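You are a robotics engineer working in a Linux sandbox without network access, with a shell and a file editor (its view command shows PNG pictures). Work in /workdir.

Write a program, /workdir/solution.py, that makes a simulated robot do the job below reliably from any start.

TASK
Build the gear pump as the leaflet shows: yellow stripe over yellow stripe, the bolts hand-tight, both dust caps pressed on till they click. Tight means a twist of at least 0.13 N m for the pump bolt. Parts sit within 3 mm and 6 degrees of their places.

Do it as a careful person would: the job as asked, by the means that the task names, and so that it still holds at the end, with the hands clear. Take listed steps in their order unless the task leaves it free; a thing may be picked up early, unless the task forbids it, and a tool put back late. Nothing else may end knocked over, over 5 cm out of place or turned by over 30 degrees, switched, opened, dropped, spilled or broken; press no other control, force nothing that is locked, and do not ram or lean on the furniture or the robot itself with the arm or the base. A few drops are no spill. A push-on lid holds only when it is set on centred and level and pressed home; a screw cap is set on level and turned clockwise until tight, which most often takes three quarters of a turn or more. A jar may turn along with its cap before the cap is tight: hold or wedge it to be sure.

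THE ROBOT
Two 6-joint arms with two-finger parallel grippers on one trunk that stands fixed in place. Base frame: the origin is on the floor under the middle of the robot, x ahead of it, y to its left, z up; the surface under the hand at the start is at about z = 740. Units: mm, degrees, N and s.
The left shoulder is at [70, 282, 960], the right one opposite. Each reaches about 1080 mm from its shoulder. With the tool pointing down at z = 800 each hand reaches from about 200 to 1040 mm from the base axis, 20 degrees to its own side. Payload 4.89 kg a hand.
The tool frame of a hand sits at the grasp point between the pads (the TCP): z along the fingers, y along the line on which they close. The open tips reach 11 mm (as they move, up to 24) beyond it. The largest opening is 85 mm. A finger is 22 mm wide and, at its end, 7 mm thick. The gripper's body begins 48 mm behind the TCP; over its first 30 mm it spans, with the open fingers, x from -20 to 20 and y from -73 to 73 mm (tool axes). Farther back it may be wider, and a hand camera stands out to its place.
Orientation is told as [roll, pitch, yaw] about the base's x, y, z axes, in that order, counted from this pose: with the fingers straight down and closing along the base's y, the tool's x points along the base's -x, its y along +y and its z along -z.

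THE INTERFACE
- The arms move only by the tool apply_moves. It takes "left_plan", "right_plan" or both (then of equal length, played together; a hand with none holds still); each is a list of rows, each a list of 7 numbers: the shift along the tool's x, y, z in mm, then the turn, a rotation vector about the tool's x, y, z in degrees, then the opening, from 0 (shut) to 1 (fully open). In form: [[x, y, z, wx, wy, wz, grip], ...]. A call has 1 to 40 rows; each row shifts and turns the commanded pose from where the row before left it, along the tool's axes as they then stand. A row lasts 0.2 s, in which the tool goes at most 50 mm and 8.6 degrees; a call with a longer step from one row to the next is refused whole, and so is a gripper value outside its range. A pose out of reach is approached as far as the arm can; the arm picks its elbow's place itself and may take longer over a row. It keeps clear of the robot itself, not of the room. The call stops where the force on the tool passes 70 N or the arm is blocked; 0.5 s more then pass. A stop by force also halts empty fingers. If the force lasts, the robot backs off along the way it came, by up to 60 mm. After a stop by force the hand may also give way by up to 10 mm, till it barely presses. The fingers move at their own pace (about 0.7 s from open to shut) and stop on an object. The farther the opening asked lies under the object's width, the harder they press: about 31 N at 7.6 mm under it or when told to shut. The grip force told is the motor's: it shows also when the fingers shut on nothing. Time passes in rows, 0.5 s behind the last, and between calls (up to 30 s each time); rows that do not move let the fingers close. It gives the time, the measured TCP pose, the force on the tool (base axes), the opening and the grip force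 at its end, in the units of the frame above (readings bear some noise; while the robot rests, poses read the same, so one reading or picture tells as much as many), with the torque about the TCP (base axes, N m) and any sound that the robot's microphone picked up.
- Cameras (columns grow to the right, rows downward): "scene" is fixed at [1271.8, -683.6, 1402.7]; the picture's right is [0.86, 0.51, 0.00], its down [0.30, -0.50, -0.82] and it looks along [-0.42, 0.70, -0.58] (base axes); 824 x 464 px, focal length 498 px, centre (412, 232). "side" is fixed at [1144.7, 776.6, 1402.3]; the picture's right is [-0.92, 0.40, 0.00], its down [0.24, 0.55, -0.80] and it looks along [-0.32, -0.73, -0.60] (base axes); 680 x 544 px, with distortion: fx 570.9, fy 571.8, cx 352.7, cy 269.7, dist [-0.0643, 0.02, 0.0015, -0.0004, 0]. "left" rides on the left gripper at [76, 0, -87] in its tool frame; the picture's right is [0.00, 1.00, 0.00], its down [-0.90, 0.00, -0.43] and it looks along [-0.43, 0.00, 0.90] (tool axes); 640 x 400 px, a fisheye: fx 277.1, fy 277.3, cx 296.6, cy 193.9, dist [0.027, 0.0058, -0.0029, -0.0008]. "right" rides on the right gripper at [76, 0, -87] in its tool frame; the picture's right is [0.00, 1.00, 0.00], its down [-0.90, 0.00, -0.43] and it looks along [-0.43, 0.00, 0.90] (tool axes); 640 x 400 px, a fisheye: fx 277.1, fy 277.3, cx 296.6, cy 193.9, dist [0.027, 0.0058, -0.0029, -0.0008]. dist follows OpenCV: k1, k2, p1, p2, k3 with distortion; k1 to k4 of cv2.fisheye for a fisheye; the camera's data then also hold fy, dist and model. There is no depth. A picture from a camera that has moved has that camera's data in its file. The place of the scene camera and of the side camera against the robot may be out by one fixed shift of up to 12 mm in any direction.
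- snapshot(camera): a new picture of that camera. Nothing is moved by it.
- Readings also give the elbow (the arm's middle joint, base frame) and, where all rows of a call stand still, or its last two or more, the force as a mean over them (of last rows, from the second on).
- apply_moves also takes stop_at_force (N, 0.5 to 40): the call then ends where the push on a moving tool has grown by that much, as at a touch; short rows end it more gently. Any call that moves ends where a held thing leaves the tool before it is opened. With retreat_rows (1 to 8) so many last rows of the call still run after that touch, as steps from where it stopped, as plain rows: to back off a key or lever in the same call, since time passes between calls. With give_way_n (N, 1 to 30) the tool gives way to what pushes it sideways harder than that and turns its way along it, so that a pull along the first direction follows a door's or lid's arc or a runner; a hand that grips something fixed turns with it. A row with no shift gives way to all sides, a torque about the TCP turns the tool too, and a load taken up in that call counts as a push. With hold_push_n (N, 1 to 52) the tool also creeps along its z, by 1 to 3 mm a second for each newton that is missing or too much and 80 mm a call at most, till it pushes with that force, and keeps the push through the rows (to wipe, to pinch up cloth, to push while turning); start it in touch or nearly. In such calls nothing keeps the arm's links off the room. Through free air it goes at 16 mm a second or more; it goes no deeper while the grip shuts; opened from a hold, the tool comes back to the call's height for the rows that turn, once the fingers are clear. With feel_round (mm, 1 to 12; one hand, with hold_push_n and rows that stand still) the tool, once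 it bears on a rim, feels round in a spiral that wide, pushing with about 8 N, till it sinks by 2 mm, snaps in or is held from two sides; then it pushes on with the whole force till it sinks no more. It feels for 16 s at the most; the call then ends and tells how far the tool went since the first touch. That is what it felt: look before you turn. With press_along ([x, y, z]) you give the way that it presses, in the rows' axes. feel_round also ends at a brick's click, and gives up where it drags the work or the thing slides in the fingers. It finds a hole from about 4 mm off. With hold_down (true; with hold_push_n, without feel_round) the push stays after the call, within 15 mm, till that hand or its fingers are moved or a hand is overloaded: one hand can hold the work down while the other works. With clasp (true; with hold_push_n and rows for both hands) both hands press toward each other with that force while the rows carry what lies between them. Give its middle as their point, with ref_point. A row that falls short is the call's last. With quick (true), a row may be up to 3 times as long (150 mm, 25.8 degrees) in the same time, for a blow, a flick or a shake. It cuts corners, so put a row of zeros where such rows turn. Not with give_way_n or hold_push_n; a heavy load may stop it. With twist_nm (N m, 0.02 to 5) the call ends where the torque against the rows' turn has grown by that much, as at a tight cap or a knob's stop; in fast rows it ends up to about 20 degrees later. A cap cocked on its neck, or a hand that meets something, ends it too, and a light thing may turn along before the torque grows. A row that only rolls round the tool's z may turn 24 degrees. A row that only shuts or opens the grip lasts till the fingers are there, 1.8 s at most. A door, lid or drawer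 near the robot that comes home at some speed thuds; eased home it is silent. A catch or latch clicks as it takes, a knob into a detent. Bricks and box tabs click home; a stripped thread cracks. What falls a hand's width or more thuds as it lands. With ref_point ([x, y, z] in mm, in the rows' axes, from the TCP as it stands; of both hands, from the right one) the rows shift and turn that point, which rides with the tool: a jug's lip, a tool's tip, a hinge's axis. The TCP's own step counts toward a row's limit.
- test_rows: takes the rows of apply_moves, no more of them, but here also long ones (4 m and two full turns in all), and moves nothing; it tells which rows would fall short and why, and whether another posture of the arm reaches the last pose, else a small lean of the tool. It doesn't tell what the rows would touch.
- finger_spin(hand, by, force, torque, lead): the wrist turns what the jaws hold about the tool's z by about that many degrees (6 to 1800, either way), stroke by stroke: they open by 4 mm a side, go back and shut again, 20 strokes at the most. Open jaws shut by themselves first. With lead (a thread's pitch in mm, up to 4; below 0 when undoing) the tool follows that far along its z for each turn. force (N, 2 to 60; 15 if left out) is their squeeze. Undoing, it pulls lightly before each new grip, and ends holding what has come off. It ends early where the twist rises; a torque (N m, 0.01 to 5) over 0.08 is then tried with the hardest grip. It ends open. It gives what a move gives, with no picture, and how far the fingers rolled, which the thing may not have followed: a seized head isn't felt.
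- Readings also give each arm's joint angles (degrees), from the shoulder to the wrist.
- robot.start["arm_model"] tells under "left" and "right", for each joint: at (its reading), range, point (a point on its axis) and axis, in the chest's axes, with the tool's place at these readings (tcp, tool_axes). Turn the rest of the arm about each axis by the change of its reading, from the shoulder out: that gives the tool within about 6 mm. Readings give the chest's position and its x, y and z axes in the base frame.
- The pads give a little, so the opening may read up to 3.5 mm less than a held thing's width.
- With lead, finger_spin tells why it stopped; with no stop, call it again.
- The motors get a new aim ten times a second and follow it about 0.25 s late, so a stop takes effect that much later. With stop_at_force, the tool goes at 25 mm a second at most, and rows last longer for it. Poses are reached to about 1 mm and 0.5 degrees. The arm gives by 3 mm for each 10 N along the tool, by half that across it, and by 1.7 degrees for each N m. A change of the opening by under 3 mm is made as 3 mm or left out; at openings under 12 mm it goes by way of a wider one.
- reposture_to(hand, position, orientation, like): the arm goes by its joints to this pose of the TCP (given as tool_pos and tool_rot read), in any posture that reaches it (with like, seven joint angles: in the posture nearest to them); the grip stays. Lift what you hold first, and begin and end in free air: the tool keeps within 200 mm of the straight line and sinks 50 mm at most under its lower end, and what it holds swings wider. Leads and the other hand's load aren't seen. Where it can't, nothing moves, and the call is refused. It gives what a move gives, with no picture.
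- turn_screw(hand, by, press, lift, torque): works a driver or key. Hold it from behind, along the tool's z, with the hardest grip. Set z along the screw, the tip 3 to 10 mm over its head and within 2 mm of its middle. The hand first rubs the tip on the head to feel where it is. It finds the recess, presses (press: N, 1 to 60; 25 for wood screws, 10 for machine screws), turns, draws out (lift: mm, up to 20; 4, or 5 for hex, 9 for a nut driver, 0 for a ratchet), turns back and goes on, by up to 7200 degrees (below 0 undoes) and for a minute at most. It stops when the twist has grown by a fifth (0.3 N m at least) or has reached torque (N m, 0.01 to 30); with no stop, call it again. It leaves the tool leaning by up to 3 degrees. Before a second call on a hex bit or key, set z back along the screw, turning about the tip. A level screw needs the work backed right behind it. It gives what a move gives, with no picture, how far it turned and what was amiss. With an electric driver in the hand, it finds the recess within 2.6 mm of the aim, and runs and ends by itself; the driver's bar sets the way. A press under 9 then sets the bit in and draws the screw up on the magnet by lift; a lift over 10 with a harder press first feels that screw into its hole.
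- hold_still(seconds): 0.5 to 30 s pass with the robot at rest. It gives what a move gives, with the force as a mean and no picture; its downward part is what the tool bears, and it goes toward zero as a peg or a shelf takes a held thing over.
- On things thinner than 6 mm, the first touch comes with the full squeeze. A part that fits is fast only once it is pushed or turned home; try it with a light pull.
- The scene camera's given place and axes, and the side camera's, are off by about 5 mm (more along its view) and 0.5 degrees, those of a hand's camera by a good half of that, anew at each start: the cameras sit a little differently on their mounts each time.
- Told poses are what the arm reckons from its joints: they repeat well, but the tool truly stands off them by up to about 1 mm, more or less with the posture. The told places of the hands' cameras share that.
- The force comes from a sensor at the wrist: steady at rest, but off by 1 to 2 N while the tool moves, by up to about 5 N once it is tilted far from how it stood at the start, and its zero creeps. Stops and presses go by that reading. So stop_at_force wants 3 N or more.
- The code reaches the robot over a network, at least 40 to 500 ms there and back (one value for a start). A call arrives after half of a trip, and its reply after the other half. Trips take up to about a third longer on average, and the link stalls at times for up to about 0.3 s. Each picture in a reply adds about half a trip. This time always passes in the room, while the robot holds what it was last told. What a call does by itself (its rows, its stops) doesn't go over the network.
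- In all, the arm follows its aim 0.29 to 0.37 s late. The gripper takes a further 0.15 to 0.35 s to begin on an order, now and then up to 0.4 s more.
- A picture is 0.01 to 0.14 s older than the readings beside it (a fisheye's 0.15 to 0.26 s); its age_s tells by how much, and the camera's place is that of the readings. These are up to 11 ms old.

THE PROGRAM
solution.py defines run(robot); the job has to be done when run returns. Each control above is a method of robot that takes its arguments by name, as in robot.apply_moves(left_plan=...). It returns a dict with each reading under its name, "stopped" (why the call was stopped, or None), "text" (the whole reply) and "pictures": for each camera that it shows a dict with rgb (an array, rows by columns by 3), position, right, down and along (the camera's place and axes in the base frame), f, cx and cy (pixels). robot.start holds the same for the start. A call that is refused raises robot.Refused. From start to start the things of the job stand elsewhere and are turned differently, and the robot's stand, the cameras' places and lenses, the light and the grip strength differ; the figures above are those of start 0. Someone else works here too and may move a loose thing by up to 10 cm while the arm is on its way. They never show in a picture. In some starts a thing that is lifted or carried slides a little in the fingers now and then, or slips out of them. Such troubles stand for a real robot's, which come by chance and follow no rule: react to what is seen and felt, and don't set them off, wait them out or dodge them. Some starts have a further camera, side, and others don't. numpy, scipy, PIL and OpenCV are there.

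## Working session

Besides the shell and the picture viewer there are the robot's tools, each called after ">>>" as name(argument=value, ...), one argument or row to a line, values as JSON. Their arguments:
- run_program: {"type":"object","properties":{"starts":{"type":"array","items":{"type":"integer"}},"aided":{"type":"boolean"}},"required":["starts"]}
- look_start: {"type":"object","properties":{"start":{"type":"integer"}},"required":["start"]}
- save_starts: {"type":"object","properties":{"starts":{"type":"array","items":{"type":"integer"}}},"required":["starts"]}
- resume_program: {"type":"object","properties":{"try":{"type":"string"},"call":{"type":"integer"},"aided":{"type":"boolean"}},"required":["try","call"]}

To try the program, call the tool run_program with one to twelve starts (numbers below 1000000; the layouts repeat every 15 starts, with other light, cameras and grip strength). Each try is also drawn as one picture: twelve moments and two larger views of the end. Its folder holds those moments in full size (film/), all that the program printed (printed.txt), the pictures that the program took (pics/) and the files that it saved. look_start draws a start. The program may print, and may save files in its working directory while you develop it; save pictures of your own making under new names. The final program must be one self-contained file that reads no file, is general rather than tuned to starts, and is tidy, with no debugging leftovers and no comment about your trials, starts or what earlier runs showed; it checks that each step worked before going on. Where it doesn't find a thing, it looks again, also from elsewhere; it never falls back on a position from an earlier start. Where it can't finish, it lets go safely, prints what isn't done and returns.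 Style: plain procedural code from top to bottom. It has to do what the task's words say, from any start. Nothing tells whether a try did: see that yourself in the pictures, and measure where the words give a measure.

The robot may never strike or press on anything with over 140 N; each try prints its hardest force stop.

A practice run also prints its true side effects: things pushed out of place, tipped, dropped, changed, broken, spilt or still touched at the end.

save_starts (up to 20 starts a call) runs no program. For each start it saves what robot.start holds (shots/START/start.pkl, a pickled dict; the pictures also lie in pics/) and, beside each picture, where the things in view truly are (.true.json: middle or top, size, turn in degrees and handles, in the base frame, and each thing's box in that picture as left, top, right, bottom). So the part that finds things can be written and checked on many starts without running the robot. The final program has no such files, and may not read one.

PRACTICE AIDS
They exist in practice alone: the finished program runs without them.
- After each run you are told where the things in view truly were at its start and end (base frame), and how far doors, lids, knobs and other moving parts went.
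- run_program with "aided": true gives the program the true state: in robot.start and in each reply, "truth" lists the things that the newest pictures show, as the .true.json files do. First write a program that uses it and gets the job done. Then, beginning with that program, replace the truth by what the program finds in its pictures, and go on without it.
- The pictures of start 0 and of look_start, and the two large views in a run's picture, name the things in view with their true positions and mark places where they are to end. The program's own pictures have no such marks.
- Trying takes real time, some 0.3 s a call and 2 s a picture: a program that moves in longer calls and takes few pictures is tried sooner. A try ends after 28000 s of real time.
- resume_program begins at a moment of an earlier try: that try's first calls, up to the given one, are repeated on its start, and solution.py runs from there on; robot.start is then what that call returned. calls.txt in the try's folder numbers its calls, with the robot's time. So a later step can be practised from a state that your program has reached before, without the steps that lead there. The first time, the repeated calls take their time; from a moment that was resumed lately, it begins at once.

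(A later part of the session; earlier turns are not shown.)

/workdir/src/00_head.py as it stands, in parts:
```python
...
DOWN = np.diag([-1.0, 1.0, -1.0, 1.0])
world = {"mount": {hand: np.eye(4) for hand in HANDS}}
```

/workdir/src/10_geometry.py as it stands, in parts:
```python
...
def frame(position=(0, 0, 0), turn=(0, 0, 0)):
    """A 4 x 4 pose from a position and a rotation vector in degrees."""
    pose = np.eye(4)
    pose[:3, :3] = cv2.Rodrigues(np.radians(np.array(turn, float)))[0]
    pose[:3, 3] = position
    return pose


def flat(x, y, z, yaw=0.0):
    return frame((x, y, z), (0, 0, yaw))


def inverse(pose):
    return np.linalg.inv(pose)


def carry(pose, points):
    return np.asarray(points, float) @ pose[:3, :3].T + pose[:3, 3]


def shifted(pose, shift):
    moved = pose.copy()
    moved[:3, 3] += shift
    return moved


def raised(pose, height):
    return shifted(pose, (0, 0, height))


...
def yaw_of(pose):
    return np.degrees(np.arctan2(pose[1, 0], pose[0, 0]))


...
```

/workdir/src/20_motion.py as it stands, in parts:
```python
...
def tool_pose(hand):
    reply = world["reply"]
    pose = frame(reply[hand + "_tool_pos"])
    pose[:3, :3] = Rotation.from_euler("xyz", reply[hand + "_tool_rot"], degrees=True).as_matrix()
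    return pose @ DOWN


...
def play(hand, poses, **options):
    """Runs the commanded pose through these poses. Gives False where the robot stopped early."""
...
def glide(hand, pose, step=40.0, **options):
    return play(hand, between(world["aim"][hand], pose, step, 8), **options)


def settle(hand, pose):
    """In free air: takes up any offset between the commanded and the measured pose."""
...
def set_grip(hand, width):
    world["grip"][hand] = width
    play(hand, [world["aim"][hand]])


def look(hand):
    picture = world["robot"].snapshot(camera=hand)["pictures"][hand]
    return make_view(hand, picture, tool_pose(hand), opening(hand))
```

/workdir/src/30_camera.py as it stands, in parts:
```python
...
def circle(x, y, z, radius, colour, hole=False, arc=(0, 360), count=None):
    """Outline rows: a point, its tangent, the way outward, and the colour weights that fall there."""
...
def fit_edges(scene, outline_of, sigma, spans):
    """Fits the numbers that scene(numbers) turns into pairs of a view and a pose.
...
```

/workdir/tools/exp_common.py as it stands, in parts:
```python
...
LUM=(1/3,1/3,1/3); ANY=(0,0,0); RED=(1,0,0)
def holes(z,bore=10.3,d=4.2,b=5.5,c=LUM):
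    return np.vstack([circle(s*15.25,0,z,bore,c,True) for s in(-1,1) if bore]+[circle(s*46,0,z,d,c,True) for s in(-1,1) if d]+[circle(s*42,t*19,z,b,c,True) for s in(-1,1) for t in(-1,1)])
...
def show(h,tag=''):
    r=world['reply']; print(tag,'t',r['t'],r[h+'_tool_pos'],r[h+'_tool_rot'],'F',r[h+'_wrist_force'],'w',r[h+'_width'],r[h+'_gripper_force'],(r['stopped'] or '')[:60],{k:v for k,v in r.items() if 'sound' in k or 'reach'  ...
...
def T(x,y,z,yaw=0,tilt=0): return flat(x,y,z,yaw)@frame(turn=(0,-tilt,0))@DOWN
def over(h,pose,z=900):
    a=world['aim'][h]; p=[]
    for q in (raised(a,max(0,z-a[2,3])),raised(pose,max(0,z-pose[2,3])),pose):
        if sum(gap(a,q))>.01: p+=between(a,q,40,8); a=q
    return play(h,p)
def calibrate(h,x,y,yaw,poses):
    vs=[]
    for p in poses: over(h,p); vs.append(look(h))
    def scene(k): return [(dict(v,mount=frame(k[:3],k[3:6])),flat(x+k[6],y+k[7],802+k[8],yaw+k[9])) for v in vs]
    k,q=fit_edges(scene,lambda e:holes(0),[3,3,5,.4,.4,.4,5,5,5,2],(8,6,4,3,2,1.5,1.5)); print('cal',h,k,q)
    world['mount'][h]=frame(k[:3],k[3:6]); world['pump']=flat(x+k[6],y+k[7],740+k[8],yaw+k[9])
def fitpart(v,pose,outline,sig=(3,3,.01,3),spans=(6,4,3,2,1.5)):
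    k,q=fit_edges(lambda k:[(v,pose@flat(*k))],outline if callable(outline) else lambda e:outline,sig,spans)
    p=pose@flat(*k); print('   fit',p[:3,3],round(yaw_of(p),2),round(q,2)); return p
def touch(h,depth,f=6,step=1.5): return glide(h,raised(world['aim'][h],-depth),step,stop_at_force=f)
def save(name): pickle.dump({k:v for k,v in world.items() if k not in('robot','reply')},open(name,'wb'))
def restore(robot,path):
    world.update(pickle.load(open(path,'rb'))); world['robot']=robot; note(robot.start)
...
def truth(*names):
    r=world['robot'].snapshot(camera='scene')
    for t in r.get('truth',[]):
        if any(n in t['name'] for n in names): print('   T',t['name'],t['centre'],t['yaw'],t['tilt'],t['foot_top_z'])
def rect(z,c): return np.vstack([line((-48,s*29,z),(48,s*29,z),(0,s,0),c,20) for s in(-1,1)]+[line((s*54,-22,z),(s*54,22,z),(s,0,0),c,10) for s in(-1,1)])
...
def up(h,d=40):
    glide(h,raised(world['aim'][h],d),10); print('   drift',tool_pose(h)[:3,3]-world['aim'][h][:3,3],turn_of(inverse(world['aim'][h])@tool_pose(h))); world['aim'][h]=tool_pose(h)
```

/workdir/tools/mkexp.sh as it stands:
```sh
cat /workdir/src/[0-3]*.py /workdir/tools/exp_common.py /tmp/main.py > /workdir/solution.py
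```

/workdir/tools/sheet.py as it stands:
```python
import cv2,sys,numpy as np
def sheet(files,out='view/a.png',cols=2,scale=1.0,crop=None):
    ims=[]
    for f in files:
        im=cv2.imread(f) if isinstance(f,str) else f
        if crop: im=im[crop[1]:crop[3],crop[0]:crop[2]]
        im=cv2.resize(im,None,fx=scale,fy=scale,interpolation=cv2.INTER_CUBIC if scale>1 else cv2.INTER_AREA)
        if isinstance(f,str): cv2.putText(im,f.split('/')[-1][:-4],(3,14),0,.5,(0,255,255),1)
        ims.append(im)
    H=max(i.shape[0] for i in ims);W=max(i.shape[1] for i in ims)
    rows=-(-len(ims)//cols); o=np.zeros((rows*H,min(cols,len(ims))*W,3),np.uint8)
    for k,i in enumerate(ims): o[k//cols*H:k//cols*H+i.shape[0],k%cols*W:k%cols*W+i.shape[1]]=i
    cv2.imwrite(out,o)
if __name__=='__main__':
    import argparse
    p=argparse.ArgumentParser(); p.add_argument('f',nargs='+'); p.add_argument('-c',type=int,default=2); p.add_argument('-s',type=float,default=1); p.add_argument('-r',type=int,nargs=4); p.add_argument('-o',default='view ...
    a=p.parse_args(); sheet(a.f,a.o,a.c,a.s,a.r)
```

```bash
cd /workdir; cat runs/009_start13/printed.txt | cut -c1-330
```

```text
grip t 397.4 [626.4, 165.5, 850.0] [0.0, 0.0, 0.1] F [0.1, -0.4, 0.0] w 11.6 42.9  
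lifted t 399.6 [626.0, 165.8, 889.8] [0.1, 0.1, 0.1] F [0.5, -0.1, -2.6] w 11.6 42.9  
down t 412.5 [840.7, 115.7, 864.3] [0.0, 0.0, 0.1] F [0.8, 0.5, 0.1] w 11.6 42.4 stopped in row 40 (left hand): the force on the tool changed 
   T drive gear [840.0, 116.0, 804.0] 102.0 0 [754.0, 854.0]
   T idler gear [840.0, 85.0, 823.0] -87.0 0 [792.0, 854.0]
   T gear housing [663.0, 5.0, 751.0] 95.0 0 [740.0, 762.0]
   drift [-0.14  0.28  0.1 ] [ 0.   0.  -0.1]
   T drive gear [840.0, 115.0, 804.0] 102.0 0 [754.0, 854.0]
   T idler gear [840.0, 84.0, 823.0] -89.0 0 [792.0, 854.0]
   T gear housing [663.0, 5.0, 751.0] 95.0 0 [740.0, 762.0]
   fit [662.96   5.01 740.  ] 94.76 1.0
   fit [663.     4.94 740.  ] 94.57 0.94
grip t 426.6 [662.8, 4.6, 765.3] [-0.2, -0.2, 94.7] F [0.5, 0.7, 0.0] w 58.0 42.6  
lifted t 428.2 [662.9, 5.0, 794.7] [-0.1, -0.2, 94.7] F [0.4, 0.3, -2.0] w 58.0 41.9  
   fit [663.11   5.11 769.3 ] 94.84 0.92
[-0.01 -0.18 25.4 ]
over t 433.7 [840.4, 100.2, 880.9] [-0.2, -0.2, 89.9] F [-0.3, 0.1, -2.2] w 58.0 42.2  
   fit [840.71 100.39 855.36] 89.98 0.94
off (2.5, 0) t 439.0 [843.5, 100.1, 865.2] [-0.1, -0.2, 89.9] F [-0.3, 0.4, -0.1] w 58.0 42.0 stopped in row 15 (left hand): the force on the tool changed 
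off (0, 2.5) t 445.1 [841.3, 102.2, 865.3] [-0.1, -0.2, 89.9] F [-0.1, 0.3, 0.3] w 58.0 42.9 stopped in row 15 (left hand): the force on the tool changed 
off (1.5, 0) t 451.2 [842.9, 99.6, 865.2] [-0.1, -0.2, 89.9] F [0.0, 0.1, 0.4] w 58.0 42.8 stopped in row 15 (left hand): the force on the tool changed 
off (0, 1.5) t 458.3 [840.8, 101.3, 857.3] [-0.1, -0.2, 89.9] F [0.4, -0.3, -1.2] w 58.0 42.2 stopped in row 20 (left hand): the force on the tool changed 
touch t 464.4 [842.8, 101.7, 865.6] [-0.1, -0.2, 89.9] F [0.4, 0.3, -1.2] w 58.0 42.0 stopped in row 14 (left hand): the force on the tool changed 
feel t 481.9 [843.2, 101.5, 864.8] [-0.4, 0.2, 90.1] F [0.4, 0.6, 6.7] w 58.0 42.8  
   | the left tool went since the first touch: [-0.2, -0.2, -0.6]
   drift [-0.9  0.4 -4.4] [ 0.2  -0.1  -1.14]
   T drive gear [840.0, 115.0, 804.0] 102.0 0 [754.0, 854.0]
   T idler gear [840.0, 85.0, 823.0] -88.0 0 [792.0, 854.0]
   T gear housing [843.0, 103.0, 844.0] 91.0 10 [822.0, 865.0]
   fit [752.48 211.99 740.  ] 0.0 0.77
   fit [752.18 211.37 740.  ] 0.0 0.6
grip t 495.1 [752.1, 211.9, 774.6] [0.3, -0.1, 0.3] F [0.4, 0.2, 0.1] w 19.6 42.0  
   fit [752.11 211.56 740.  ] 0.0 0.48
[ 0.06 -0.52 34.6 ]
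over t 498.1 [840.6, 116.1, 890.2] [0.4, -0.1, 0.8] F [0.6, 0.4, -1.1] w 19.6 42.8  
   fit [840.68 116.13 856.33] 0.5 0.58
   off [2.16 0.53] -> [ 2.36  0.53 -2.3 ] [ 0.1 -0.1  0.8] 19.6 501.8
   off [1.06 0.43] -> [ 1.36  0.13 -7.8 ] [-0.2  0.  -0.6] 19.6 504.9
   off [0.16 2.33] -> [-0.34  2.63 -7.9 ] [ 0.3 -0.3 -0.2] 19.6 507.9
   off [-0.34  1.63] -> [ 0.26  1.73 -7.5 ] [-0.1 -1.  -0.1] 19.6 511.1
touch t 513.8 [842.7, 117.7, 888.4] [0.4, -0.1, 0.8] F [0.0, -0.2, 0.7] w 19.6 42.8 stopped in row 5 (left hand): the force on the tool changed  
feel t 518.5 [840.1, 116.5, 866.2] [-0.1, -0.1, 0.7] F [0.2, 0.1, 1.5] w 19.6 43.2 stopped in row 3 (left hand): it sank and bears again, or is 
   | the left tool went since the first touch: [-2.4, -1.3, -22.1] | stopped in row 3 (left hand): it sank and bears again, or is held from two sides; the commanded pose is now the measured one
   drift [ 0.5  0.6 -0.2] [ 0.4  0.  -0.5]
   fit [706.   127.43 740.  ] 0.0 0.56
   fit [705.71 128.04 740.  ] 0.0 0.69
grip t 528.5 [705.7, 127.3, 773.7] [-0.1, 0.0, -0.2] F [1.0, 0.2, -0.2] w 19.2 42.3  
   fit [705.66 127.15 740.  ] 0.0 0.56
[ 0.04 -0.09 33.7 ]
over t 531.5 [840.4, 85.4, 890.4] [-0.2, -0.1, -0.2] F [0.8, 0.1, -0.2] w 19.2 43.3  
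   fit [840.03  85.66 856.47] 0.0 0.56
down t 534.7 [840.3, 85.5, 883.1] [-0.4, -0.2, -0.2] F [0.2, 0.7, 0.6] w 19.2 42.7 stopped in row 10 (left hand): the force on the tool changed 
   drift [-0.28  0.23 -0.8 ] [ 0.3 -0.2  0. ]
   T bronze bushing [840.0, 116.0, 800.0] -159.0 0 [790.0, 810.0]
   T bronze bushing [840.0, 84.0, 800.0] -59.0 0 [790.0, 810.0]
   T bronze bushing [840.0, 116.0, 842.0] 162.0 0 [832.0, 852.0]
   T bronze bushing [841.0, 85.0, 842.0] -167.0 0 [832.0, 852.0]
```

```bash
cd /workdir; grep -n " 43[0-9]\.[0-9] s" runs/009_start13/calls.txt
cat > /tmp/main.py <<'E'
def run(robot):
    restore(robot,'/workdir/runs/009_start13/w.pkl'); h='left'; P=world['pump']
    world['aim'][h]=tgt=tool_pose(h); world['grip'][h]=0
    touch(h,55,8); show(h,'down'); look(h)
    if tool_pose(h)[2,3]>838:
        for d in ((-.7,0),(0,-.7),(.7,0),(0,.7)):
            z=tool_pose(h)[2,3]; glide(h,shifted(tgt,(*d,z+2-tgt[2,3]))); touch(h,40,8); show(h,f'off {d}')
            if tool_pose(h)[2,3]<838: break
    set_grip(h,72); up(h,50); look(h); truth('housing','gear')
    ring=np.vstack([circle(0,0,20,10,RED),circle(0,0,20,6.2,RED,True)])
    for (x,y),s in (((753,212),-1),((706,128),1)):
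        world['grip'][h]=36; over(h,T(x,y,800,0),920); b=fitpart(look(h),flat(x,y,740),ring)
        g=T(b[0,3],b[1,3],760-10+24.1,0); glide(h,g,10); settle(h,g); b=fitpart(look(h),b,ring)
        set_grip(h,0); b=fitpart(look(h),b,ring); held=inverse(tool_pose(h))@b
        tgt=flat(*carry(P,(s*15.25,0,0))[:2],854+2,yaw_of(b))@inverse(held)
        over(h,tgt,920); settle(h,tgt); touch(h,30,10); show(h,'down')
        set_grip(h,30); up(h); look(h)
    over(h,T(640,400,1000,0),950)
    h='right'; world['aim'][h]=tool_pose(h)
    calibrate(h,840,100,-90,[T(800,70,920,30,10),T(800,70,910,110,0),T(820,80,900,30,25),T(790,60,910,-50,0),T(790,60,910,-140,0),T(800,70,960,30,10)]); show(h,'cal')
    P=world['pumpR']=world['pump']
    # cover by its port
    world['grip'][h]=40; over(h,T(1005,-333,830,0,30),950); show(h,'over cover'); look(h)
    C=flat(1025,-333,740,-94); port=carry(C,(0,-15,42-6))
    g=T(*port,-4,30)@frame((0,0,-24+4)); glide(h,g,10); show(h,'at'); look(h); set_grip(h,0); show(h,'grip'); look(h)
    held=inverse(g)@C
    glide(h,raised(g,30),8); show(h,'lifted'); look(h); truth('cover')
    s=flat(720,-200,743,-90)@inverse(held); over(h,s,850); touch(h,10,8); show(h,'set'); set_grip(h,40); up(h,60); truth('cover')
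    cv=holes(28,0,0,5.6,ANY)
    world['grip'][h]=76; over(h,T(720,-200,850,90,20),880); b=fitpart(look(h),flat(720,-200,740,-90),cv)
    g=b@flat(0,0,14,180)@frame(turn=(0,-20,0))@DOWN@frame((0,0,-19.6+6)); glide(h,g,10); settle(h,g); b=fitpart(look(h),b,cv)
    set_grip(h,0); show(h,'grip'); g=world['aim'][h]
    glide(h,raised(g,30),8); show(h,'lifted'); b=fitpart(look(h),raised(b,30),cv,(3,3,3,3)); held=inverse(tool_pose(h))@b; print(held[:3,3])
    tgt=P@flat(0,0,116,0)@inverse(held)
    over(h,tgt,900); settle(h,tgt); show(h,'over'); v=look(h); fitpart(v,tool_pose(h)@held,cv,(3,3,3,3)); print(tgt[:3,3])
    for d in ((2.5,0),(0,2.5),(1.5,0),(0,1.5),(.8,0),(0,.8)):
        glide(h,shifted(tgt,(*d,0))); touch(h,30,8); show(h,f'off {d}'); glide(h,raised(world['aim'][h],tgt[2,3]-world['aim'][h][2,3]),8)
    glide(h,tgt); touch(h,30,10); show(h,'down'); look(h); set_grip(h,72); up(h,50); look(h); truth('cover'); glide(h,raised(world['aim'][h],1))
    save('w.pkl')
E
sh tools/mkexp.sh
```

```text
324:324 431.6 s apply_moves
325:325 432.6 s apply_moves
326:326 433.7 s apply_moves
327:327 433.9 s snapshot
328:328 435.1 s apply_moves
329:329 439.0 s apply_moves
```

>>> resume_program(
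  try="009_start13",
  call=326,
  aided=true,
)

```text
start 13: the program ran to its end; ended at 588 s after 99 calls; force stops 0; side effects: none; picture: runs/010_start13/film.png
truly, at the start (base frame, mm): bronze bushing middle [774.0, 321.0, 750.0], turned -161.0 degrees; bronze bushing middle [810.0, 244.0, 750.0], turned -59.0 degrees; bronze bushing middle [753.0, 212.0, 750.0], turned 160.0 degrees; bronze bushing middle [706.0, 128.0, 750.0], turned -166.0 degrees; dowel pin middle [950.0, 281.0, 799.0], turned -90.0 degrees; dowel pin middle [950.0, 241.0, 799.0], turned -90.0 degrees; drive gear middle [626.0, 166.0, 790.0], turned 102.0 degrees; idler gear middle [950.0, 331.0, 813.0], turned -90.0 degrees; wear plate middle [864.0, 398.0, 753.0], turned -93.0 degrees; gear housing middle [663.0, 5.0, 751.0], turned 95.0 degrees; pump cover middle [1025.0, -333.0, 761.0], turned -94.0 degrees; blue dust cap middle [735.0, 1.0, 749.0], turned 97.0 degrees; red dust cap middle [759.0, -364.0, 749.0], turned -133.0 degrees; pump bolt middle [822.0, -127.0, 747.0], turned -55.0 degrees; pump bolt middle [829.0, -50.0, 747.0], turned -97.0 degrees; pump bolt middle [864.0, -381.0, 747.0], turned -77.0 degrees
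truly, at the end (base frame, mm): bronze bushing middle [841.0, 116.0, 842.0], turned 163.0 degrees; bronze bushing middle [841.0, 85.0, 842.0], turned -165.0 degrees; dowel pin middle [841.0, 147.0, 815.0], turned -88.0 degrees; dowel pin middle [841.0, 55.0, 815.0], turned -94.0 degrees; drive gear middle [841.0, 116.0, 804.0], turned 103.0 degrees; idler gear middle [841.0, 85.0, 823.0], turned -89.0 degrees; wear plate middle [841.0, 100.0, 806.0], turned -90.0 degrees; gear housing middle [842.0, 103.0, 838.0], turned 90.0 degrees; pump cover middle [849.0, 105.0, 873.0], turned -89.0 degrees; blue dust cap middle [735.0, 1.0, 749.0], turned 97.0 degrees; red dust cap middle [759.0, -364.0, 749.0], turned -133.0 degrees; pump bolt middle [822.0, -127.0, 747.0], turned -55.0 degrees; pump bolt middle [829.0, -50.0, 747.0], turned -97.0 degrees; pump bolt middle [864.0, -381.0, 747.0], turned -77.0 degrees; pump bolt middle [899.0, 127.0, 752.0], turned -3.0 degrees; leaflet middle [1093.0, 181.0, 873.0], turned -91.0 degrees
26  0.11 -0.11  1.51  0.79  3.39 -0.14] 0.13782051282051283
cal t 516.1 [800.5, 69.4, 960.8] [0.1, -10.1, 29.8] F [0.3, -0.1, 0.2] w 85.2 0.1  
over cover t 520.4 [1005.2, -333.5, 830.5] [0.0, -30.0, -0.1] F [1.4, -1.5, 1.6] w 39.6 0.1  
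at t 522.5 [1000.1, -331.9, 793.7] [0.0, -30.0, -4.2] F [1.7, -0.9, 1.5] w 39.6 0.0  
grip t 524.5 [999.5, -331.1, 794.7] [0.0, -30.1, -4.2] F [1.8, -0.2, 3.8] w 10.9 42.5  
lifted t 526.5 [1000.3, -331.5, 823.7] [0.1, -29.9, -4.2] F [2.1, -1.0, -3.4] w 10.9 42.7  
   T pump cover [1026.0, -333.0, 790.0] -94.0 0 [769.0, 811.0]
set t 532.3 [695.0, -200.0, 794.7] [0.0, -30.1, -0.2] F [2.3, -1.1, -0.9] w 10.9 43.4 stopped in row 6 (right hand): the force on the tool changed 
   drift [ 0.   0.1 -0.4] [ 0.05 -0.    0.09]
   T pump cover [721.0, -200.0, 761.0] -90.0 0 [740.0, 782.0]
   fit [ 718.62 -201.58  740.  ] -89.48 1.0
   fit [ 718.09 -201.85  740.  ] -89.03 0.77
grip t 545.5 [718.8, -205.9, 767.0] [0.0, -20.1, 90.4] F [-0.8, -0.7, 1.5] w 58.0 42.8  
lifted t 547.1 [718.0, -205.5, 796.3] [0.0, -20.1, 90.4] F [0.8, -0.1, -4.2] w 58.0 43.0  
   fit [ 715.65 -201.21  769.69] -89.51 0.78
[ 5.11  2.32 26.47]
over t 551.9 [843.8, 96.1, 886.3] [0.1, -20.1, 90.0] F [1.0, -0.2, -3.7] w 58.0 43.1  
   fit [841.76 100.41 859.62] -89.86 0.72
[843.81  96.48 886.01]
off (2.5, 0) t 555.8 [845.8, 95.5, 879.9] [0.1, -19.9, 90.0] F [1.5, -0.2, -0.9] w 58.0 42.6 stopped in row 9 (right hand): the force on the tool changed 
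off (0, 2.5) t 560.3 [843.1, 97.9, 880.0] [0.3, -19.5, 89.9] F [1.2, 0.4, -0.9] w 58.0 42.3 stopped in row 8 (right hand): the force on the tool changed 
off (1.5, 0) t 564.8 [845.0, 96.4, 880.7] [-0.2, -19.7, 90.0] F [0.8, -0.3, -0.4] w 58.0 42.5 stopped in row 8 (right hand): the force on the tool changed 
off (0, 1.5) t 569.2 [843.9, 97.5, 880.2] [-0.2, -19.8, 90.0] F [1.7, -0.1, -0.7] w 58.0 43.1 stopped in row 8 (right hand): the force on the tool changed 
off (0.8, 0) t 573.7 [844.6, 96.6, 880.3] [-0.2, -19.7, 90.0] F [0.6, 0.0, -1.2] w 58.0 42.4 stopped in row 8 (right hand): the force on the tool changed 
off (0, 0.8) t 578.1 [843.8, 97.0, 880.1] [-0.2, -19.7, 90.1] F [1.7, -0.3, -1.0] w 58.0 42.5 stopped in row 8 (right hand): the force on the tool changed 
down t 582.8 [844.0, 95.9, 880.3] [-0.1, -19.9, 90.1] F [1.0, -0.1, -1.1] w 58.0 43.0 stopped in row 9 (right hand): the force on the tool changed 
   drift [-0.71 -0.58 -0.4 ] [ 0.02  0.1  -0.21]
   T pump cover [849.0, 105.0, 873.0] -89.0 13 [840.0, 905.0]
```

```bash
cd /workdir; cat runs/010_start13/printed.txt | cut -c1-170 | head -24
```

```text
down t 438.5 [840.7, 100.0, 856.9] [-0.1, 0.2, 89.8] F [0.5, 0.5, 0.2] w 58.0 42.4 stopped in row 20 (left hand): the force on the tool changed 
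off (-0.7, 0) t 441.8 [840.1, 99.7, 857.4] [-0.2, -0.1, 89.7] F [-0.1, 0.3, -1.0] w 58.0 42.0 stopped in row 6 (left hand): the force on the tool changed  
off (0, -0.7) t 444.8 [841.5, 99.2, 857.2] [-0.1, -0.4, 89.7] F [0.3, 0.3, -0.4] w 58.0 42.4 stopped in row 6 (left hand): the force on the tool changed  
off (0.7, 0) t 447.8 [841.5, 99.9, 857.4] [-0.1, -0.2, 89.7] F [0.8, 0.8, -0.3] w 58.0 42.2 stopped in row 6 (left hand): the force on the tool changed  
off (0, 0.7) t 450.8 [841.4, 100.5, 857.3] [-0.1, -0.3, 89.8] F [1.1, -0.1, 0.7] w 58.0 42.4 stopped in row 6 (left hand): the force on the tool changed  
   drift [ 0.  -0.4 -0.4] [-0.1 -0.1  0.1]
   T drive gear [840.0, 116.0, 804.0] 102.0 0 [754.0, 854.0]
   T idler gear [840.0, 84.0, 823.0] -88.0 0 [792.0, 854.0]
   T gear housing [843.0, 101.0, 841.0] 90.0 10 [822.0, 860.0]
   fit [752.39 212.15 740.  ] 0.0 0.73
   fit [752.16 212.17 740.  ] 0.0 0.67
   fit [752.05 211.81 740.  ] 0.0 0.58
down t 470.5 [841.5, 115.7, 866.8] [0.0, -0.2, 0.1] F [-0.9, 0.4, 8.9] w 19.6 42.2  
   drift [0.11 0.18 0.7 ] [ 0. -0. -0.]
   fit [706.05 127.69 740.  ] 0.0 0.62
   fit [705.63 128.11 740.  ] 0.0 0.67
   fit [705.86 127.22 740.  ] 0.0 0.56
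down t 487.0 [840.3, 85.8, 878.5] [-0.1, -0.2, 0.2] F [-0.2, 0.1, 1.7] w 19.2 43.0 stopped in row 13 (left hand): the force on the tool changed 
   drift [ 0.03 -0.1  -0.6 ] [ 0. -0. -0.]
cal right [ 0.8   1.46 -6.32 -0.26  0.11 -0.11  1.51  0.79  3.39 -0.14] 0.13782051282051283
cal t 516.1 [800.5, 69.4, 960.8] [0.1, -10.1, 29.8] F [0.3, -0.1, 0.2] w 85.2 0.1  
over cover t 520.4 [1005.2, -333.5, 830.5] [0.0, -30.0, -0.1] F [1.4, -1.5, 1.6] w 39.6 0.1  
at t 522.5 [1000.1, -331.9, 793.7] [0.0, -30.0, -4.2] F [1.7, -0.9, 1.5] w 39.6 0.0  
grip t 524.5 [999.5, -331.1, 794.7] [0.0, -30.1, -4.2] F [1.8, -0.2, 3.8] w 10.9 42.5  
```

```bash
cd /workdir; ls runs/009_start13/pics/*left.png runs/010_start13/pics/*left.png | xargs -n1 basename | tr '\n' ' '
```

```text
342_left.png 345_left.png 347_left.png 349_left.png 351_left.png 353_left.png 355_left.png 358_left.png 361_left.png 363_left.png 366_left.png 370_left.png 388_left.png 391_left.png 394_left.png 396_left.png 398_left.png 400_left.png 413_left.png 416_left.png 418_left.png 420_left.png 422_left.png 424_left.png 426_left.png 429_left.png 374_left.png 385_left.png 388_left.png 390_left.png 392_left.png 397_left.png 399_left.png 402_left.png 404_left.png 409_left.png 
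```

```bash
cd /workdir; python3 tools/sheet.py runs/009_start13/pics/{353,358,370}_left.png runs/010_start13/pics/{374,385,392}_left.png -c 3 -s 2.6 -r 200 70 400 330
```

```text
(no output)
```

View /workdir/view/a.png

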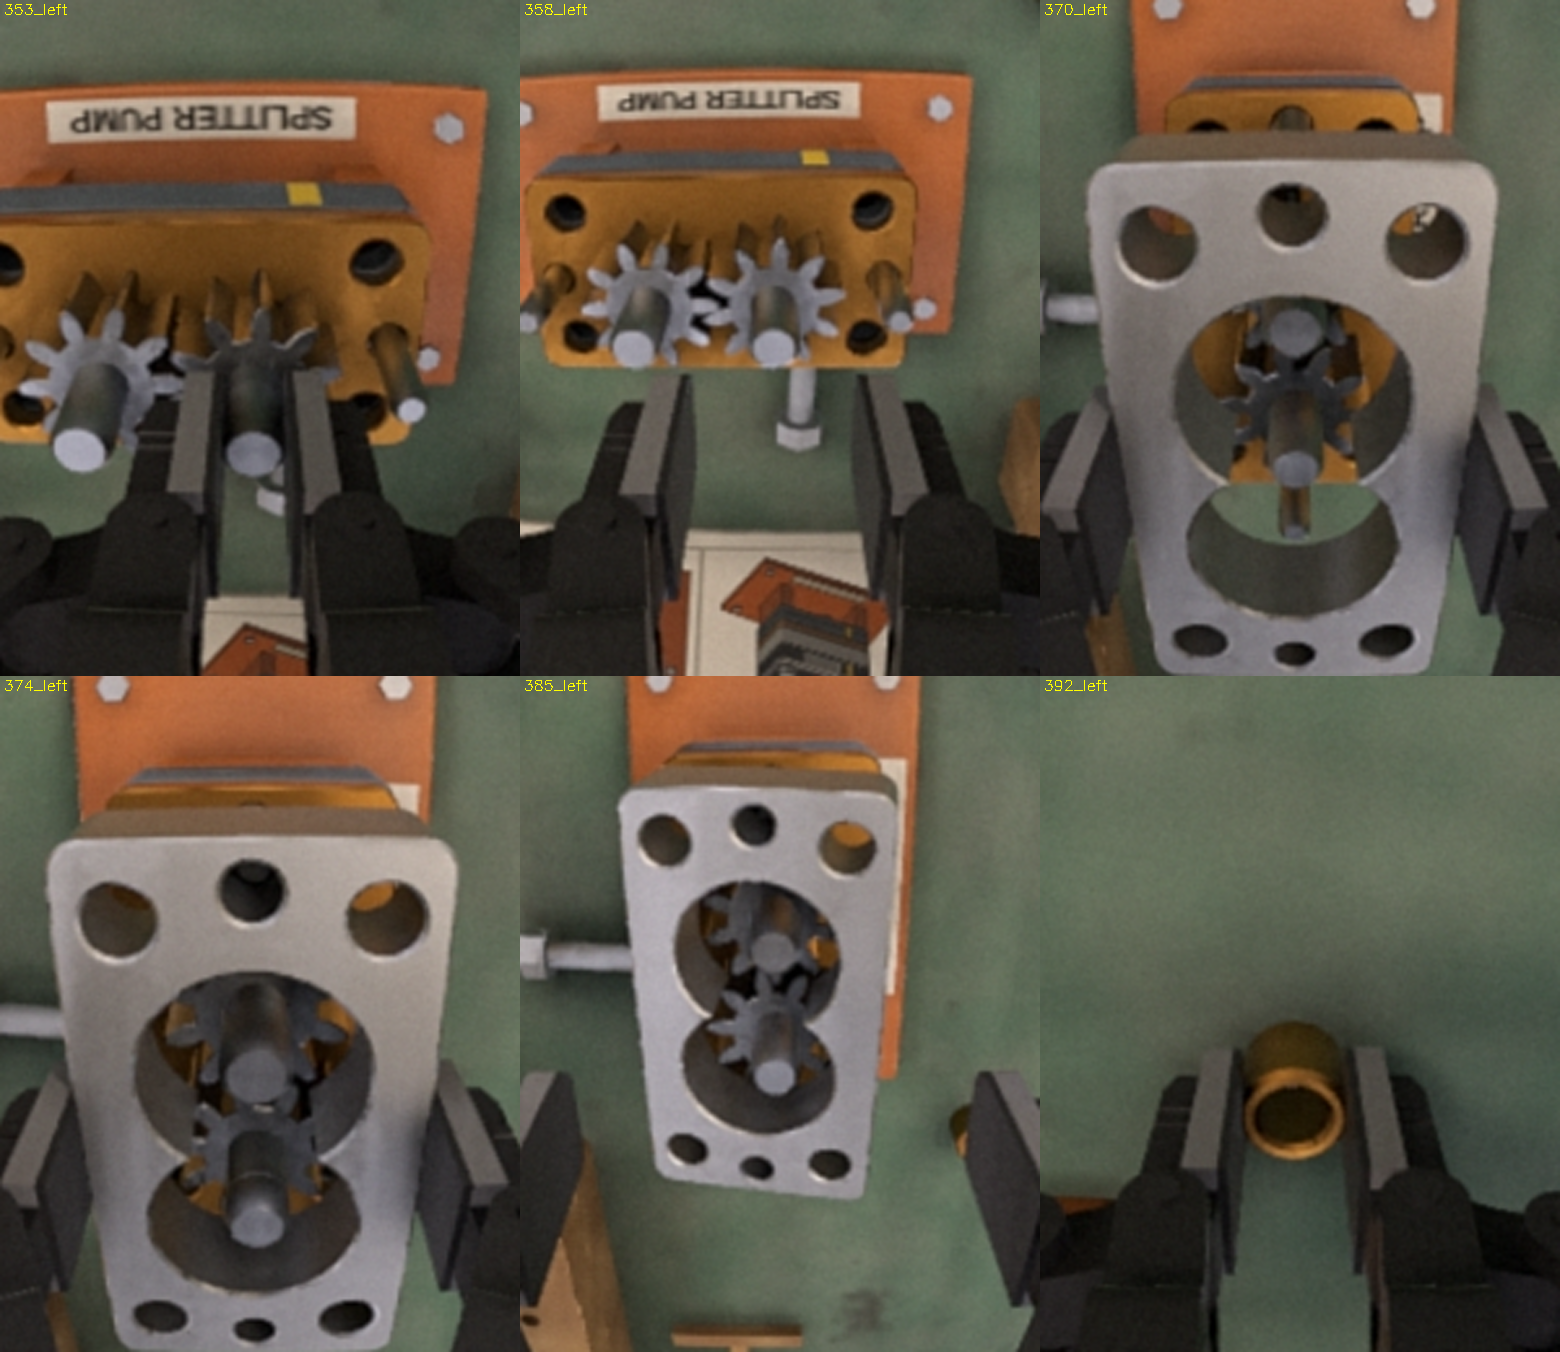

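```bash
cd /workdir; cat > /tmp/main.py <<'E'
def mom(h): print('      M',world['reply'][h+'_moment'])
def run(robot):
    restore(robot,'/workdir/runs/009_start13/w.pkl'); h='left'; P=world['pump']
    world['aim'][h]=tgt=tool_pose(h); world['grip'][h]=0
    def back():
        glide(h,shifted(tgt,(0,0,-21)),6); settle(h,shifted(tgt,(0,0,-21))); touch(h,30,5); show(h,'rest')
    touch(h,55,8); show(h,'down')
    for k in range(4):
        glide(h,raised(world['aim'][h],-2)); show(h,'push'); mom(h)
    truth('housing','gear')
    back()
    for name,steps in (('circle',[flat(1.2*np.cos(a),1.2*np.sin(a),0) for a in np.arange(0,12.6,.8)]),
                       ('yaw',[flat(0,0,0,2*np.sin(a)) for a in np.arange(0,12.6,.8)]),
                       ('pitch',[frame(turn=(0,3*np.sin(a),0)) for a in np.arange(0,12.6,.8)]),
                       ('long',[flat(2.5*np.sin(a),0,0) for a in np.arange(0,12.6,.8)]),
                       ('short',[flat(0,2.5*np.sin(a),0) for a in np.arange(0,12.6,.8)])):
        a=raised(world['aim'][h],-3.5); glide(h,a); show(h,'pre'); mom(h)
        play(h,[a@frame((0,0,25))@s@frame((0,0,-25)) for s in steps]+[a]); show(h,name); mom(h)
        touch(h,30,8); show(h,'  then'); truth('housing')
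        back()
E
sh tools/mkexp.sh
```

```text
(no output)
```

>>> resume_program(
  try="009_start13",
  call=326,
  aided=true,
)

```text
start 13: the program ran to its end; ended at 521 s after 44 calls; force stops 0; side effects: gp housing is still touched; picture: runs/011_start13/film.png
truly, at the start (base frame, mm): bronze bushing middle [774.0, 321.0, 750.0], turned -161.0 degrees; bronze bushing middle [810.0, 244.0, 750.0], turned -59.0 degrees; bronze bushing middle [753.0, 212.0, 750.0], turned 160.0 degrees; bronze bushing middle [706.0, 128.0, 750.0], turned -166.0 degrees; dowel pin middle [950.0, 281.0, 799.0], turned -90.0 degrees; dowel pin middle [950.0, 241.0, 799.0], turned -90.0 degrees; drive gear middle [626.0, 166.0, 790.0], turned 102.0 degrees; idler gear middle [950.0, 331.0, 813.0], turned -90.0 degrees; wear plate middle [864.0, 398.0, 753.0], turned -93.0 degrees; gear housing middle [663.0, 5.0, 751.0], turned 95.0 degrees; pump cover middle [1025.0, -333.0, 761.0], turned -94.0 degrees; blue dust cap middle [735.0, 1.0, 749.0], turned 97.0 degrees; red dust cap middle [759.0, -364.0, 749.0], turned -133.0 degrees; pump bolt middle [822.0, -127.0, 747.0], turned -55.0 degrees; pump bolt middle [829.0, -50.0, 747.0], turned -97.0 degrees; pump bolt middle [864.0, -381.0, 747.0], turned -77.0 degrees
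truly, at the end (base frame, mm): bronze bushing middle [753.0, 212.0, 750.0], turned 160.0 degrees; bronze bushing middle [706.0, 128.0, 750.0], turned -166.0 degrees; dowel pin middle [840.0, 146.0, 815.0], turned -83.0 degrees; dowel pin middle [840.0, 54.0, 815.0], turned -93.0 degrees; drive gear middle [840.0, 115.0, 804.0], turned 103.0 degrees; idler gear middle [840.0, 85.0, 823.0], turned -87.0 degrees; wear plate middle [840.0, 100.0, 806.0], turned -90.0 degrees; gear housing middle [840.0, 101.0, 822.0], turned 90.0 degrees; pump cover middle [1025.0, -333.0, 761.0], turned -94.0 degrees; blue dust cap middle [735.0, 1.0, 749.0], turned 97.0 degrees; red dust cap middle [759.0, -364.0, 749.0], turned -133.0 degrees; pump bolt middle [822.0, -127.0, 747.0], turned -55.0 degrees; pump bolt middle [829.0, -50.0, 747.0], turned -97.0 degrees; pump bolt middle [864.0, -381.0, 747.0], turned -77.0 degrees; pump bolt middle [899.0, 127.0, 752.0], turned -3.0 degrees; leaflet middle [1093.0, 181.0, 873.0], turned -91.0 degrees
90.0 3 [827.0, 855.0]
rest t 462.2 [841.0, 99.9, 837.5] [-0.3, -0.7, 89.8] F [0.2, 0.4, -1.7] w 58.0 42.3 stopped in row 19 (left hand): the force on the tool changed 
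pre t 463.2 [841.1, 99.7, 837.0] [-0.3, -1.2, 89.9] F [0.7, -0.1, 4.0] w 58.0 42.4  
      M [0.26, 0.24, -0.01]
yaw t 467.5 [840.9, 100.1, 836.7] [-0.2, -0.9, 89.9] F [-1.6, -0.5, 3.2] w 58.0 41.7  
      M [0.31, 0.04, 0.11]
  then t 469.2 [841.0, 100.3, 835.4] [-0.2, -0.8, 89.8] F [-0.3, -0.2, 1.5] w 58.0 42.3 stopped in row 5 (left hand): the force on the tool changed  
   T gear housing [841.0, 101.0, 822.0] 90.0 0 [810.0, 833.0]
rest t 476.0 [841.1, 100.2, 835.1] [-0.2, -0.9, 89.8] F [0.9, 0.3, -1.7] w 58.0 42.3 stopped in row 19 (left hand): the force on the tool changed 
pre t 477.0 [841.2, 100.0, 835.1] [-0.2, -0.8, 89.9] F [0.3, 0.2, 3.5] w 58.0 42.2  
      M [-0.17, 0.13, 0.06]
pitch t 481.3 [841.1, 100.3, 834.7] [-0.4, -0.7, 89.8] F [-0.2, -0.8, 3.3] w 58.0 42.4  
      M [0.09, 0.12, 0.02]
  then t 482.7 [841.0, 100.2, 834.7] [-0.4, -0.7, 89.7] F [-0.5, 0.4, 2.2] w 58.0 42.1 stopped in row 3 (left hand): the force on the tool changed  
   T gear housing [841.0, 101.0, 822.0] 90.0 0 [810.0, 833.0]
rest t 490.9 [840.8, 100.0, 835.2] [-0.1, -0.1, 89.7] F [0.4, 0.1, -1.2] w 58.0 42.3 stopped in row 20 (left hand): the force on the tool changed 
pre t 492.0 [840.9, 99.8, 834.7] [-0.3, -0.6, 89.8] F [-1.2, -1.0, 4.4] w 58.0 42.0  
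      M [0.35, 0.0, 0.1]
long t 496.2 [841.2, 100.1, 834.5] [-0.2, -0.1, 89.8] F [0.8, 1.4, 4.2] w 58.0 41.8  
      M [0.39, 0.07, -0.06]
  then t 497.7 [841.2, 99.6, 834.4] [-0.1, 0.0, 89.8] F [-0.8, -0.1, 1.7] w 58.0 42.1 stopped in row 4 (left hand): the force on the tool changed  
   T gear housing [841.0, 100.0, 822.0] 90.0 0 [810.0, 833.0]
rest t 504.7 [841.0, 99.9, 834.5] [0.0, 0.0, 89.7] F [0.4, 0.3, -2.2] w 58.0 42.6 stopped in row 20 (left hand): the force on the tool changed 
pre t 505.7 [840.7, 99.8, 834.5] [-0.1, 0.0, 89.7] F [1.4, 0.0, 4.0] w 58.0 41.7  
      M [0.16, 0.09, -0.05]
short t 510.0 [840.9, 99.7, 834.4] [-0.1, 0.0, 89.8] F [1.1, 0.0, 4.7] w 58.0 42.2  
      M [0.37, 0.16, -0.01]
  then t 511.4 [841.1, 99.6, 834.4] [-0.1, 0.0, 89.7] F [0.1, 0.6, 1.0] w 58.0 42.2 stopped in row 4 (left hand): the force on the tool changed  
   T gear housing [841.0, 100.0, 822.0] 90.0 0 [810.0, 833.0]
rest t 520.6 [840.3, 100.3, 834.4] [-0.3, -0.1, 90.2] F [0.5, -0.3, -1.6] w 58.0 41.8 stopped in row 20 (left hand): the force on the tool changed
```

```bash
cd /workdir; cat runs/011_start13/printed.txt | cut -c1-110 | head -24
```

```text
down t 438.5 [840.7, 100.0, 856.9] [-0.1, 0.2, 89.8] F [0.5, 0.5, 0.2] w 58.0 42.4 stopped in row 20 (left han
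push t 439.5 [840.8, 99.9, 857.0] [0.0, 0.0, 89.8] F [0.1, 0.5, 2.9] w 58.0 42.3  
      M [-0.18, 0.07, 0.02]
push t 440.6 [840.8, 99.9, 856.9] [0.0, 0.1, 89.8] F [-0.3, 1.1, 6.0] w 58.0 41.9  
      M [-0.26, 0.16, 0.0]
push t 441.6 [840.8, 99.8, 856.8] [0.0, 0.3, 89.7] F [-1.2, 1.6, 9.7] w 58.0 42.1  
      M [-0.39, 0.22, -0.03]
push t 442.6 [841.1, 99.8, 856.2] [0.1, 0.4, 89.7] F [-1.7, 1.6, 11.5] w 58.0 43.1  
      M [-0.42, 0.23, -0.04]
   T drive gear [840.0, 115.0, 804.0] 102.0 0 [754.0, 854.0]
   T idler gear [840.0, 84.0, 824.0] -89.0 1 [792.0, 855.0]
   T gear housing [841.0, 100.0, 842.0] 90.0 2 [829.0, 855.0]
rest t 448.2 [840.6, 101.1, 856.4] [0.0, -0.3, 89.8] F [-0.2, 0.7, -1.1] w 58.0 42.7 stopped in row 6 (left ha
pre t 449.2 [840.7, 101.0, 856.1] [-0.1, 0.1, 89.7] F [-1.2, 1.2, 4.3] w 58.0 42.3  
      M [-0.22, 0.04, -0.03]
circle t 453.5 [840.7, 100.6, 856.1] [-0.3, 0.1, 89.8] F [0.3, 0.0, 4.4] w 58.0 42.1  
      M [-0.21, 0.06, 0.0]
  then t 455.4 [841.3, 100.2, 854.9] [-0.5, 0.1, 89.8] F [0.4, 0.0, -2.1] w 58.0 42.5 stopped in row 6 (left h
   T gear housing [841.0, 100.0, 841.0] 90.0 3 [827.0, 855.0]
rest t 462.2 [841.0, 99.9, 837.5] [-0.3, -0.7, 89.8] F [0.2, 0.4, -1.7] w 58.0 42.3 stopped in row 19 (left ha
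pre t 463.2 [841.1, 99.7, 837.0] [-0.3, -1.2, 89.9] F [0.7, -0.1, 4.0] w 58.0 42.4  
      M [0.26, 0.24, -0.01]
yaw t 467.5 [840.9, 100.1, 836.7] [-0.2, -0.9, 89.9] F [-1.6, -0.5, 3.2] w 58.0 41.7  
      M [0.31, 0.04, 0.11]
```

```bash
cd /workdir; tail -2 runs/011_start13/calls.txt
cat > /tmp/main.py <<'E'
def run(robot):
    restore(robot,'/workdir/runs/009_start13/w.pkl'); h='left'; P=world['pump']
    world['aim'][h]=tool_pose(h); world['grip'][h]=0
    set_grip(h,72); up(h,50); look(h)
    ring=np.vstack([circle(0,0,20,10,RED),circle(0,0,20,6.2,RED,True)])
    for (x,y),s in (((753,212),-1),((706,128),1)):
        world['grip'][h]=36; over(h,T(x,y,800,0),920); b=fitpart(look(h),flat(x,y,740),ring)
        g=T(b[0,3],b[1,3],760-10+24.1,0); glide(h,g,10); settle(h,g)
        set_grip(h,0); b=fitpart(look(h),b,ring); held=inverse(tool_pose(h))@b
        tgt=flat(*carry(P,(s*15.5,0,0))[:2],854+2,yaw_of(b))@inverse(held)
        over(h,tgt,920); settle(h,tgt); touch(h,30,10); show(h,'down')
        set_grip(h,30); up(h)
    over(h,T(640,400,1000,0),950)
    h='right'; world['aim'][h]=tool_pose(h)
    vs=[]
    for p in [T(800,70,940,30,10),T(800,70,930,110,0),T(820,80,920,30,25),T(790,60,930,-50,0),T(790,60,930,-140,0),T(800,70,970,30,10)]: over(h,p,930); vs.append(look(h))
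    def scene(k): return [(dict(v,mount=frame(k[:3],k[3:6])),flat(840+k[6],100+k[7],832+k[8],-90+k[9])) for v in vs]
    k,q=fit_edges(scene,lambda e:np.vstack([holes(0,0,0,5.6),rect(0,LUM)]),[3,3,5,.4,.4,.4,5,5,2,2],(8,6,4,3,2,1.5,1.5)); print('cal',h,k,q)
    world['mount'][h]=frame(k[:3],k[3:6]); P=world['pumpR']=flat(840+k[6],100+k[7],740+k[8],-90+k[9])
    world['grip'][h]=40; over(h,T(1005,-333,830,0,30),950); look(h)
    C=flat(1025,-333,740,-94); port=carry(C,(0,-15,42-6))
    g=T(*port,-4,30)@frame((0,0,-24+4)); glide(h,g,10); set_grip(h,0)
    held=inverse(g)@C
    glide(h,raised(g,30),8)
    s=flat(720,-200,743,-90)@inverse(held); over(h,s,850); touch(h,10,8); set_grip(h,40); up(h,60); truth('cover')
    cv=holes(28,0,0,5.6,ANY)
    world['grip'][h]=76; over(h,T(720,-200,850,90,20),880); b=fitpart(look(h),flat(720,-200,740,-90),cv)
    g=b@flat(0,0,14,180)@frame(turn=(0,-20,0))@DOWN@frame((0,0,-19.6+6)); glide(h,g,10); settle(h,g); b=fitpart(look(h),b,cv)
    set_grip(h,0); show(h,'grip'); g=world['aim'][h]
    glide(h,raised(g,30),8); show(h,'lifted'); b=fitpart(look(h),raised(b,30),cv,(3,3,3,3)); held=inverse(tool_pose(h))@b; print(held[:3,3])
    tgt=P@flat(0,0,116,0)@inverse(held)
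    over(h,tgt,900); settle(h,tgt); show(h,'over'); v=look(h); fitpart(v,tool_pose(h)@held,cv,(3,3,3,3)); print(tgt[:3,3])
    for d in ((2.5,0),(0,2.5),(1.5,0),(0,1.5),(-1.5,0),(0,-1.5),(.8,0),(0,.8)):
        glide(h,shifted(tgt,(*d,0))); touch(h,30,6); print(d,tool_pose(h)[:3,3]-tgt[:3,3],world['reply'][h+'_moment']); glide(h,raised(world['aim'][h],tgt[2,3]-world['aim'][h][2,3]),8)
    glide(h,tgt); touch(h,30,10); show(h,'down'); look(h); set_grip(h,72); up(h,50); look(h); truth('cover'); glide(h,raised(world['aim'][h],1))
    save('w.pkl')
E
sh tools/mkexp.sh
```

```text
369 515.8 s apply_moves
370 520.6 s apply_moves
```

>>> resume_program(
  try="011_start13",
  call=370,
  aided=true,
)

```text
start 13: the program ran to its end; ended at 682 s after 87 calls; force stops 0; side effects: none; picture: runs/012_start13/film.png
truly, at the start (base frame, mm): bronze bushing middle [774.0, 321.0, 750.0], turned -161.0 degrees; bronze bushing middle [810.0, 244.0, 750.0], turned -59.0 degrees; bronze bushing middle [753.0, 212.0, 750.0], turned 160.0 degrees; bronze bushing middle [706.0, 128.0, 750.0], turned -166.0 degrees; dowel pin middle [950.0, 281.0, 799.0], turned -90.0 degrees; dowel pin middle [950.0, 241.0, 799.0], turned -90.0 degrees; drive gear middle [626.0, 166.0, 790.0], turned 102.0 degrees; idler gear middle [950.0, 331.0, 813.0], turned -90.0 degrees; wear plate middle [864.0, 398.0, 753.0], turned -93.0 degrees; gear housing middle [663.0, 5.0, 751.0], turned 95.0 degrees; pump cover middle [1025.0, -333.0, 761.0], turned -94.0 degrees; blue dust cap middle [735.0, 1.0, 749.0], turned 97.0 degrees; red dust cap middle [759.0, -364.0, 749.0], turned -133.0 degrees; pump bolt middle [822.0, -127.0, 747.0], turned -55.0 degrees; pump bolt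 middle [829.0, -50.0, 747.0], turned -97.0 degrees; pump bolt middle [864.0, -381.0, 747.0], turned -77.0 degrees
truly, at the end (base frame, mm): bronze bushing middle [840.0, 116.0, 842.0], turned 164.0 degrees; bronze bushing middle [840.0, 86.0, 842.0], turned -165.0 degrees; dowel pin middle [840.0, 54.0, 815.0], turned -98.0 degrees; drive gear middle [840.0, 116.0, 804.0], turned 104.0 degrees; idler gear middle [840.0, 85.0, 823.0], turned -88.0 degrees; wear plate middle [840.0, 100.0, 806.0], turned -90.0 degrees; gear housing middle [840.0, 100.0, 821.0], turned 90.0 degrees; pump cover middle [840.0, 102.0, 854.0], turned -90.0 degrees; blue dust cap middle [735.0, 1.0, 749.0], turned 97.0 degrees; red dust cap middle [759.0, -364.0, 749.0], turned -133.0 degrees; pump bolt middle [822.0, -127.0, 747.0], turned -55.0 degrees; pump bolt middle [829.0, -50.0, 747.0], turned -97.0 degrees; pump bolt middle [864.0, -381.0, 747.0], turned -77.0 degrees; pump bolt middle [899.0, 127.0, 752.0], turned -3.0 degrees; leaflet middle [1093.0, 181.0, 873.0], turned -91.0 degrees
   drift [-0.1  0.   0.1] [-0.  -0.5  0. ]
   fit [752.21 211.53 740.  ] 0.0 0.77
   fit [751.89 211.16 740.  ] 0.0 0.48
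down t 540.3 [840.6, 115.8, 865.6] [-0.4, -0.1, 0.0] F [0.7, 0.0, 0.7] w 19.6 42.9 stopped in row 20 (left hand): the force on the tool changed 
   drift [ 0.05 -0.82 -0.6 ] [-0.  0.  0.]
   fit [705.83 127.95 740.  ] 0.0 0.71
   fit [705.63 128.04 740.  ] 0.0 0.54
down t 558.5 [840.5, 84.5, 866.0] [-0.1, 0.0, 0.0] F [0.7, -0.6, 0.6] w 19.2 42.2 stopped in row 20 (left hand): the force on the tool changed 
   drift [ 0.29 -0.04  0.2 ] [-0.  0.  0.]
cal right [-1.73  3.71 -5.74 -0.07  0.19  0.08 -0.18  0.6   1.17 -0.12] 0.946236559139785
   drift [-0.8 -0.4 -0.1] [ 0.   -0.3   0.17]
   T pump cover [720.0, -200.0, 761.0] -89.0 0 [740.0, 782.0]
   fit [ 720.1  -199.92  740.  ] -89.21 0.86
   fit [ 720.16 -198.8   740.  ] -89.13 0.69
grip t 616.0 [720.0, -204.4, 767.2] [0.2, -19.9, 90.5] F [1.6, -0.7, 0.4] w 58.0 43.0  
lifted t 617.6 [720.5, -204.6, 796.5] [0.3, -19.9, 90.5] F [1.2, 0.3, -4.1] w 58.0 42.9  
   fit [ 720.75 -200.3   770.14] -89.25 0.86
[ 4.93 -0.43 26.24]
over t 622.6 [839.6, 96.4, 883.2] [0.4, -19.8, 89.6] F [0.9, -0.9, -3.6] w 58.0 42.4  
   fit [839.53 100.27 856.81] -90.18 0.91
[839.5   96.31 883.52]
(2.5, 0) [  2.4   -0.41 -16.12] [-0.09, 0.08, 0.09]
(0, 2.5) [ 0.4   2.49 -4.02] [-0.01, 0.13, 0.12]
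(1.5, 0) [  1.5    0.29 -23.42] [0.06, 0.15, 0.12]
(0, 1.5) [-0.    1.69 -4.12] [-0.1, 0.12, 0.11]
(-1.5, 0) [ -1.3    0.49 -16.02] [0.02, 0.11, 0.09]
(0, -1.5) [ -0.    -1.41 -23.62] [-0.03, 0.08, 0.11]
(0.8, 0) [  1.2    0.79 -23.52] [0.03, 0.12, 0.1]
(0, 0.8) [ -0.     1.19 -16.92] [-0.21, 0.09, 0.1]
down t 677.0 [840.0, 97.1, 860.0] [0.3, -20.2, 89.6] F [1.0, -0.4, -1.9] w 58.0 42.7 stopped in row 20 (right hand): the force on the tool change 
   drift [-0.    0.89 -0.5 ] [0.11 0.2  0.03]
   T pump cover [840.0, 102.0, 854.0] -90.0 0 [833.0, 875.0]
```

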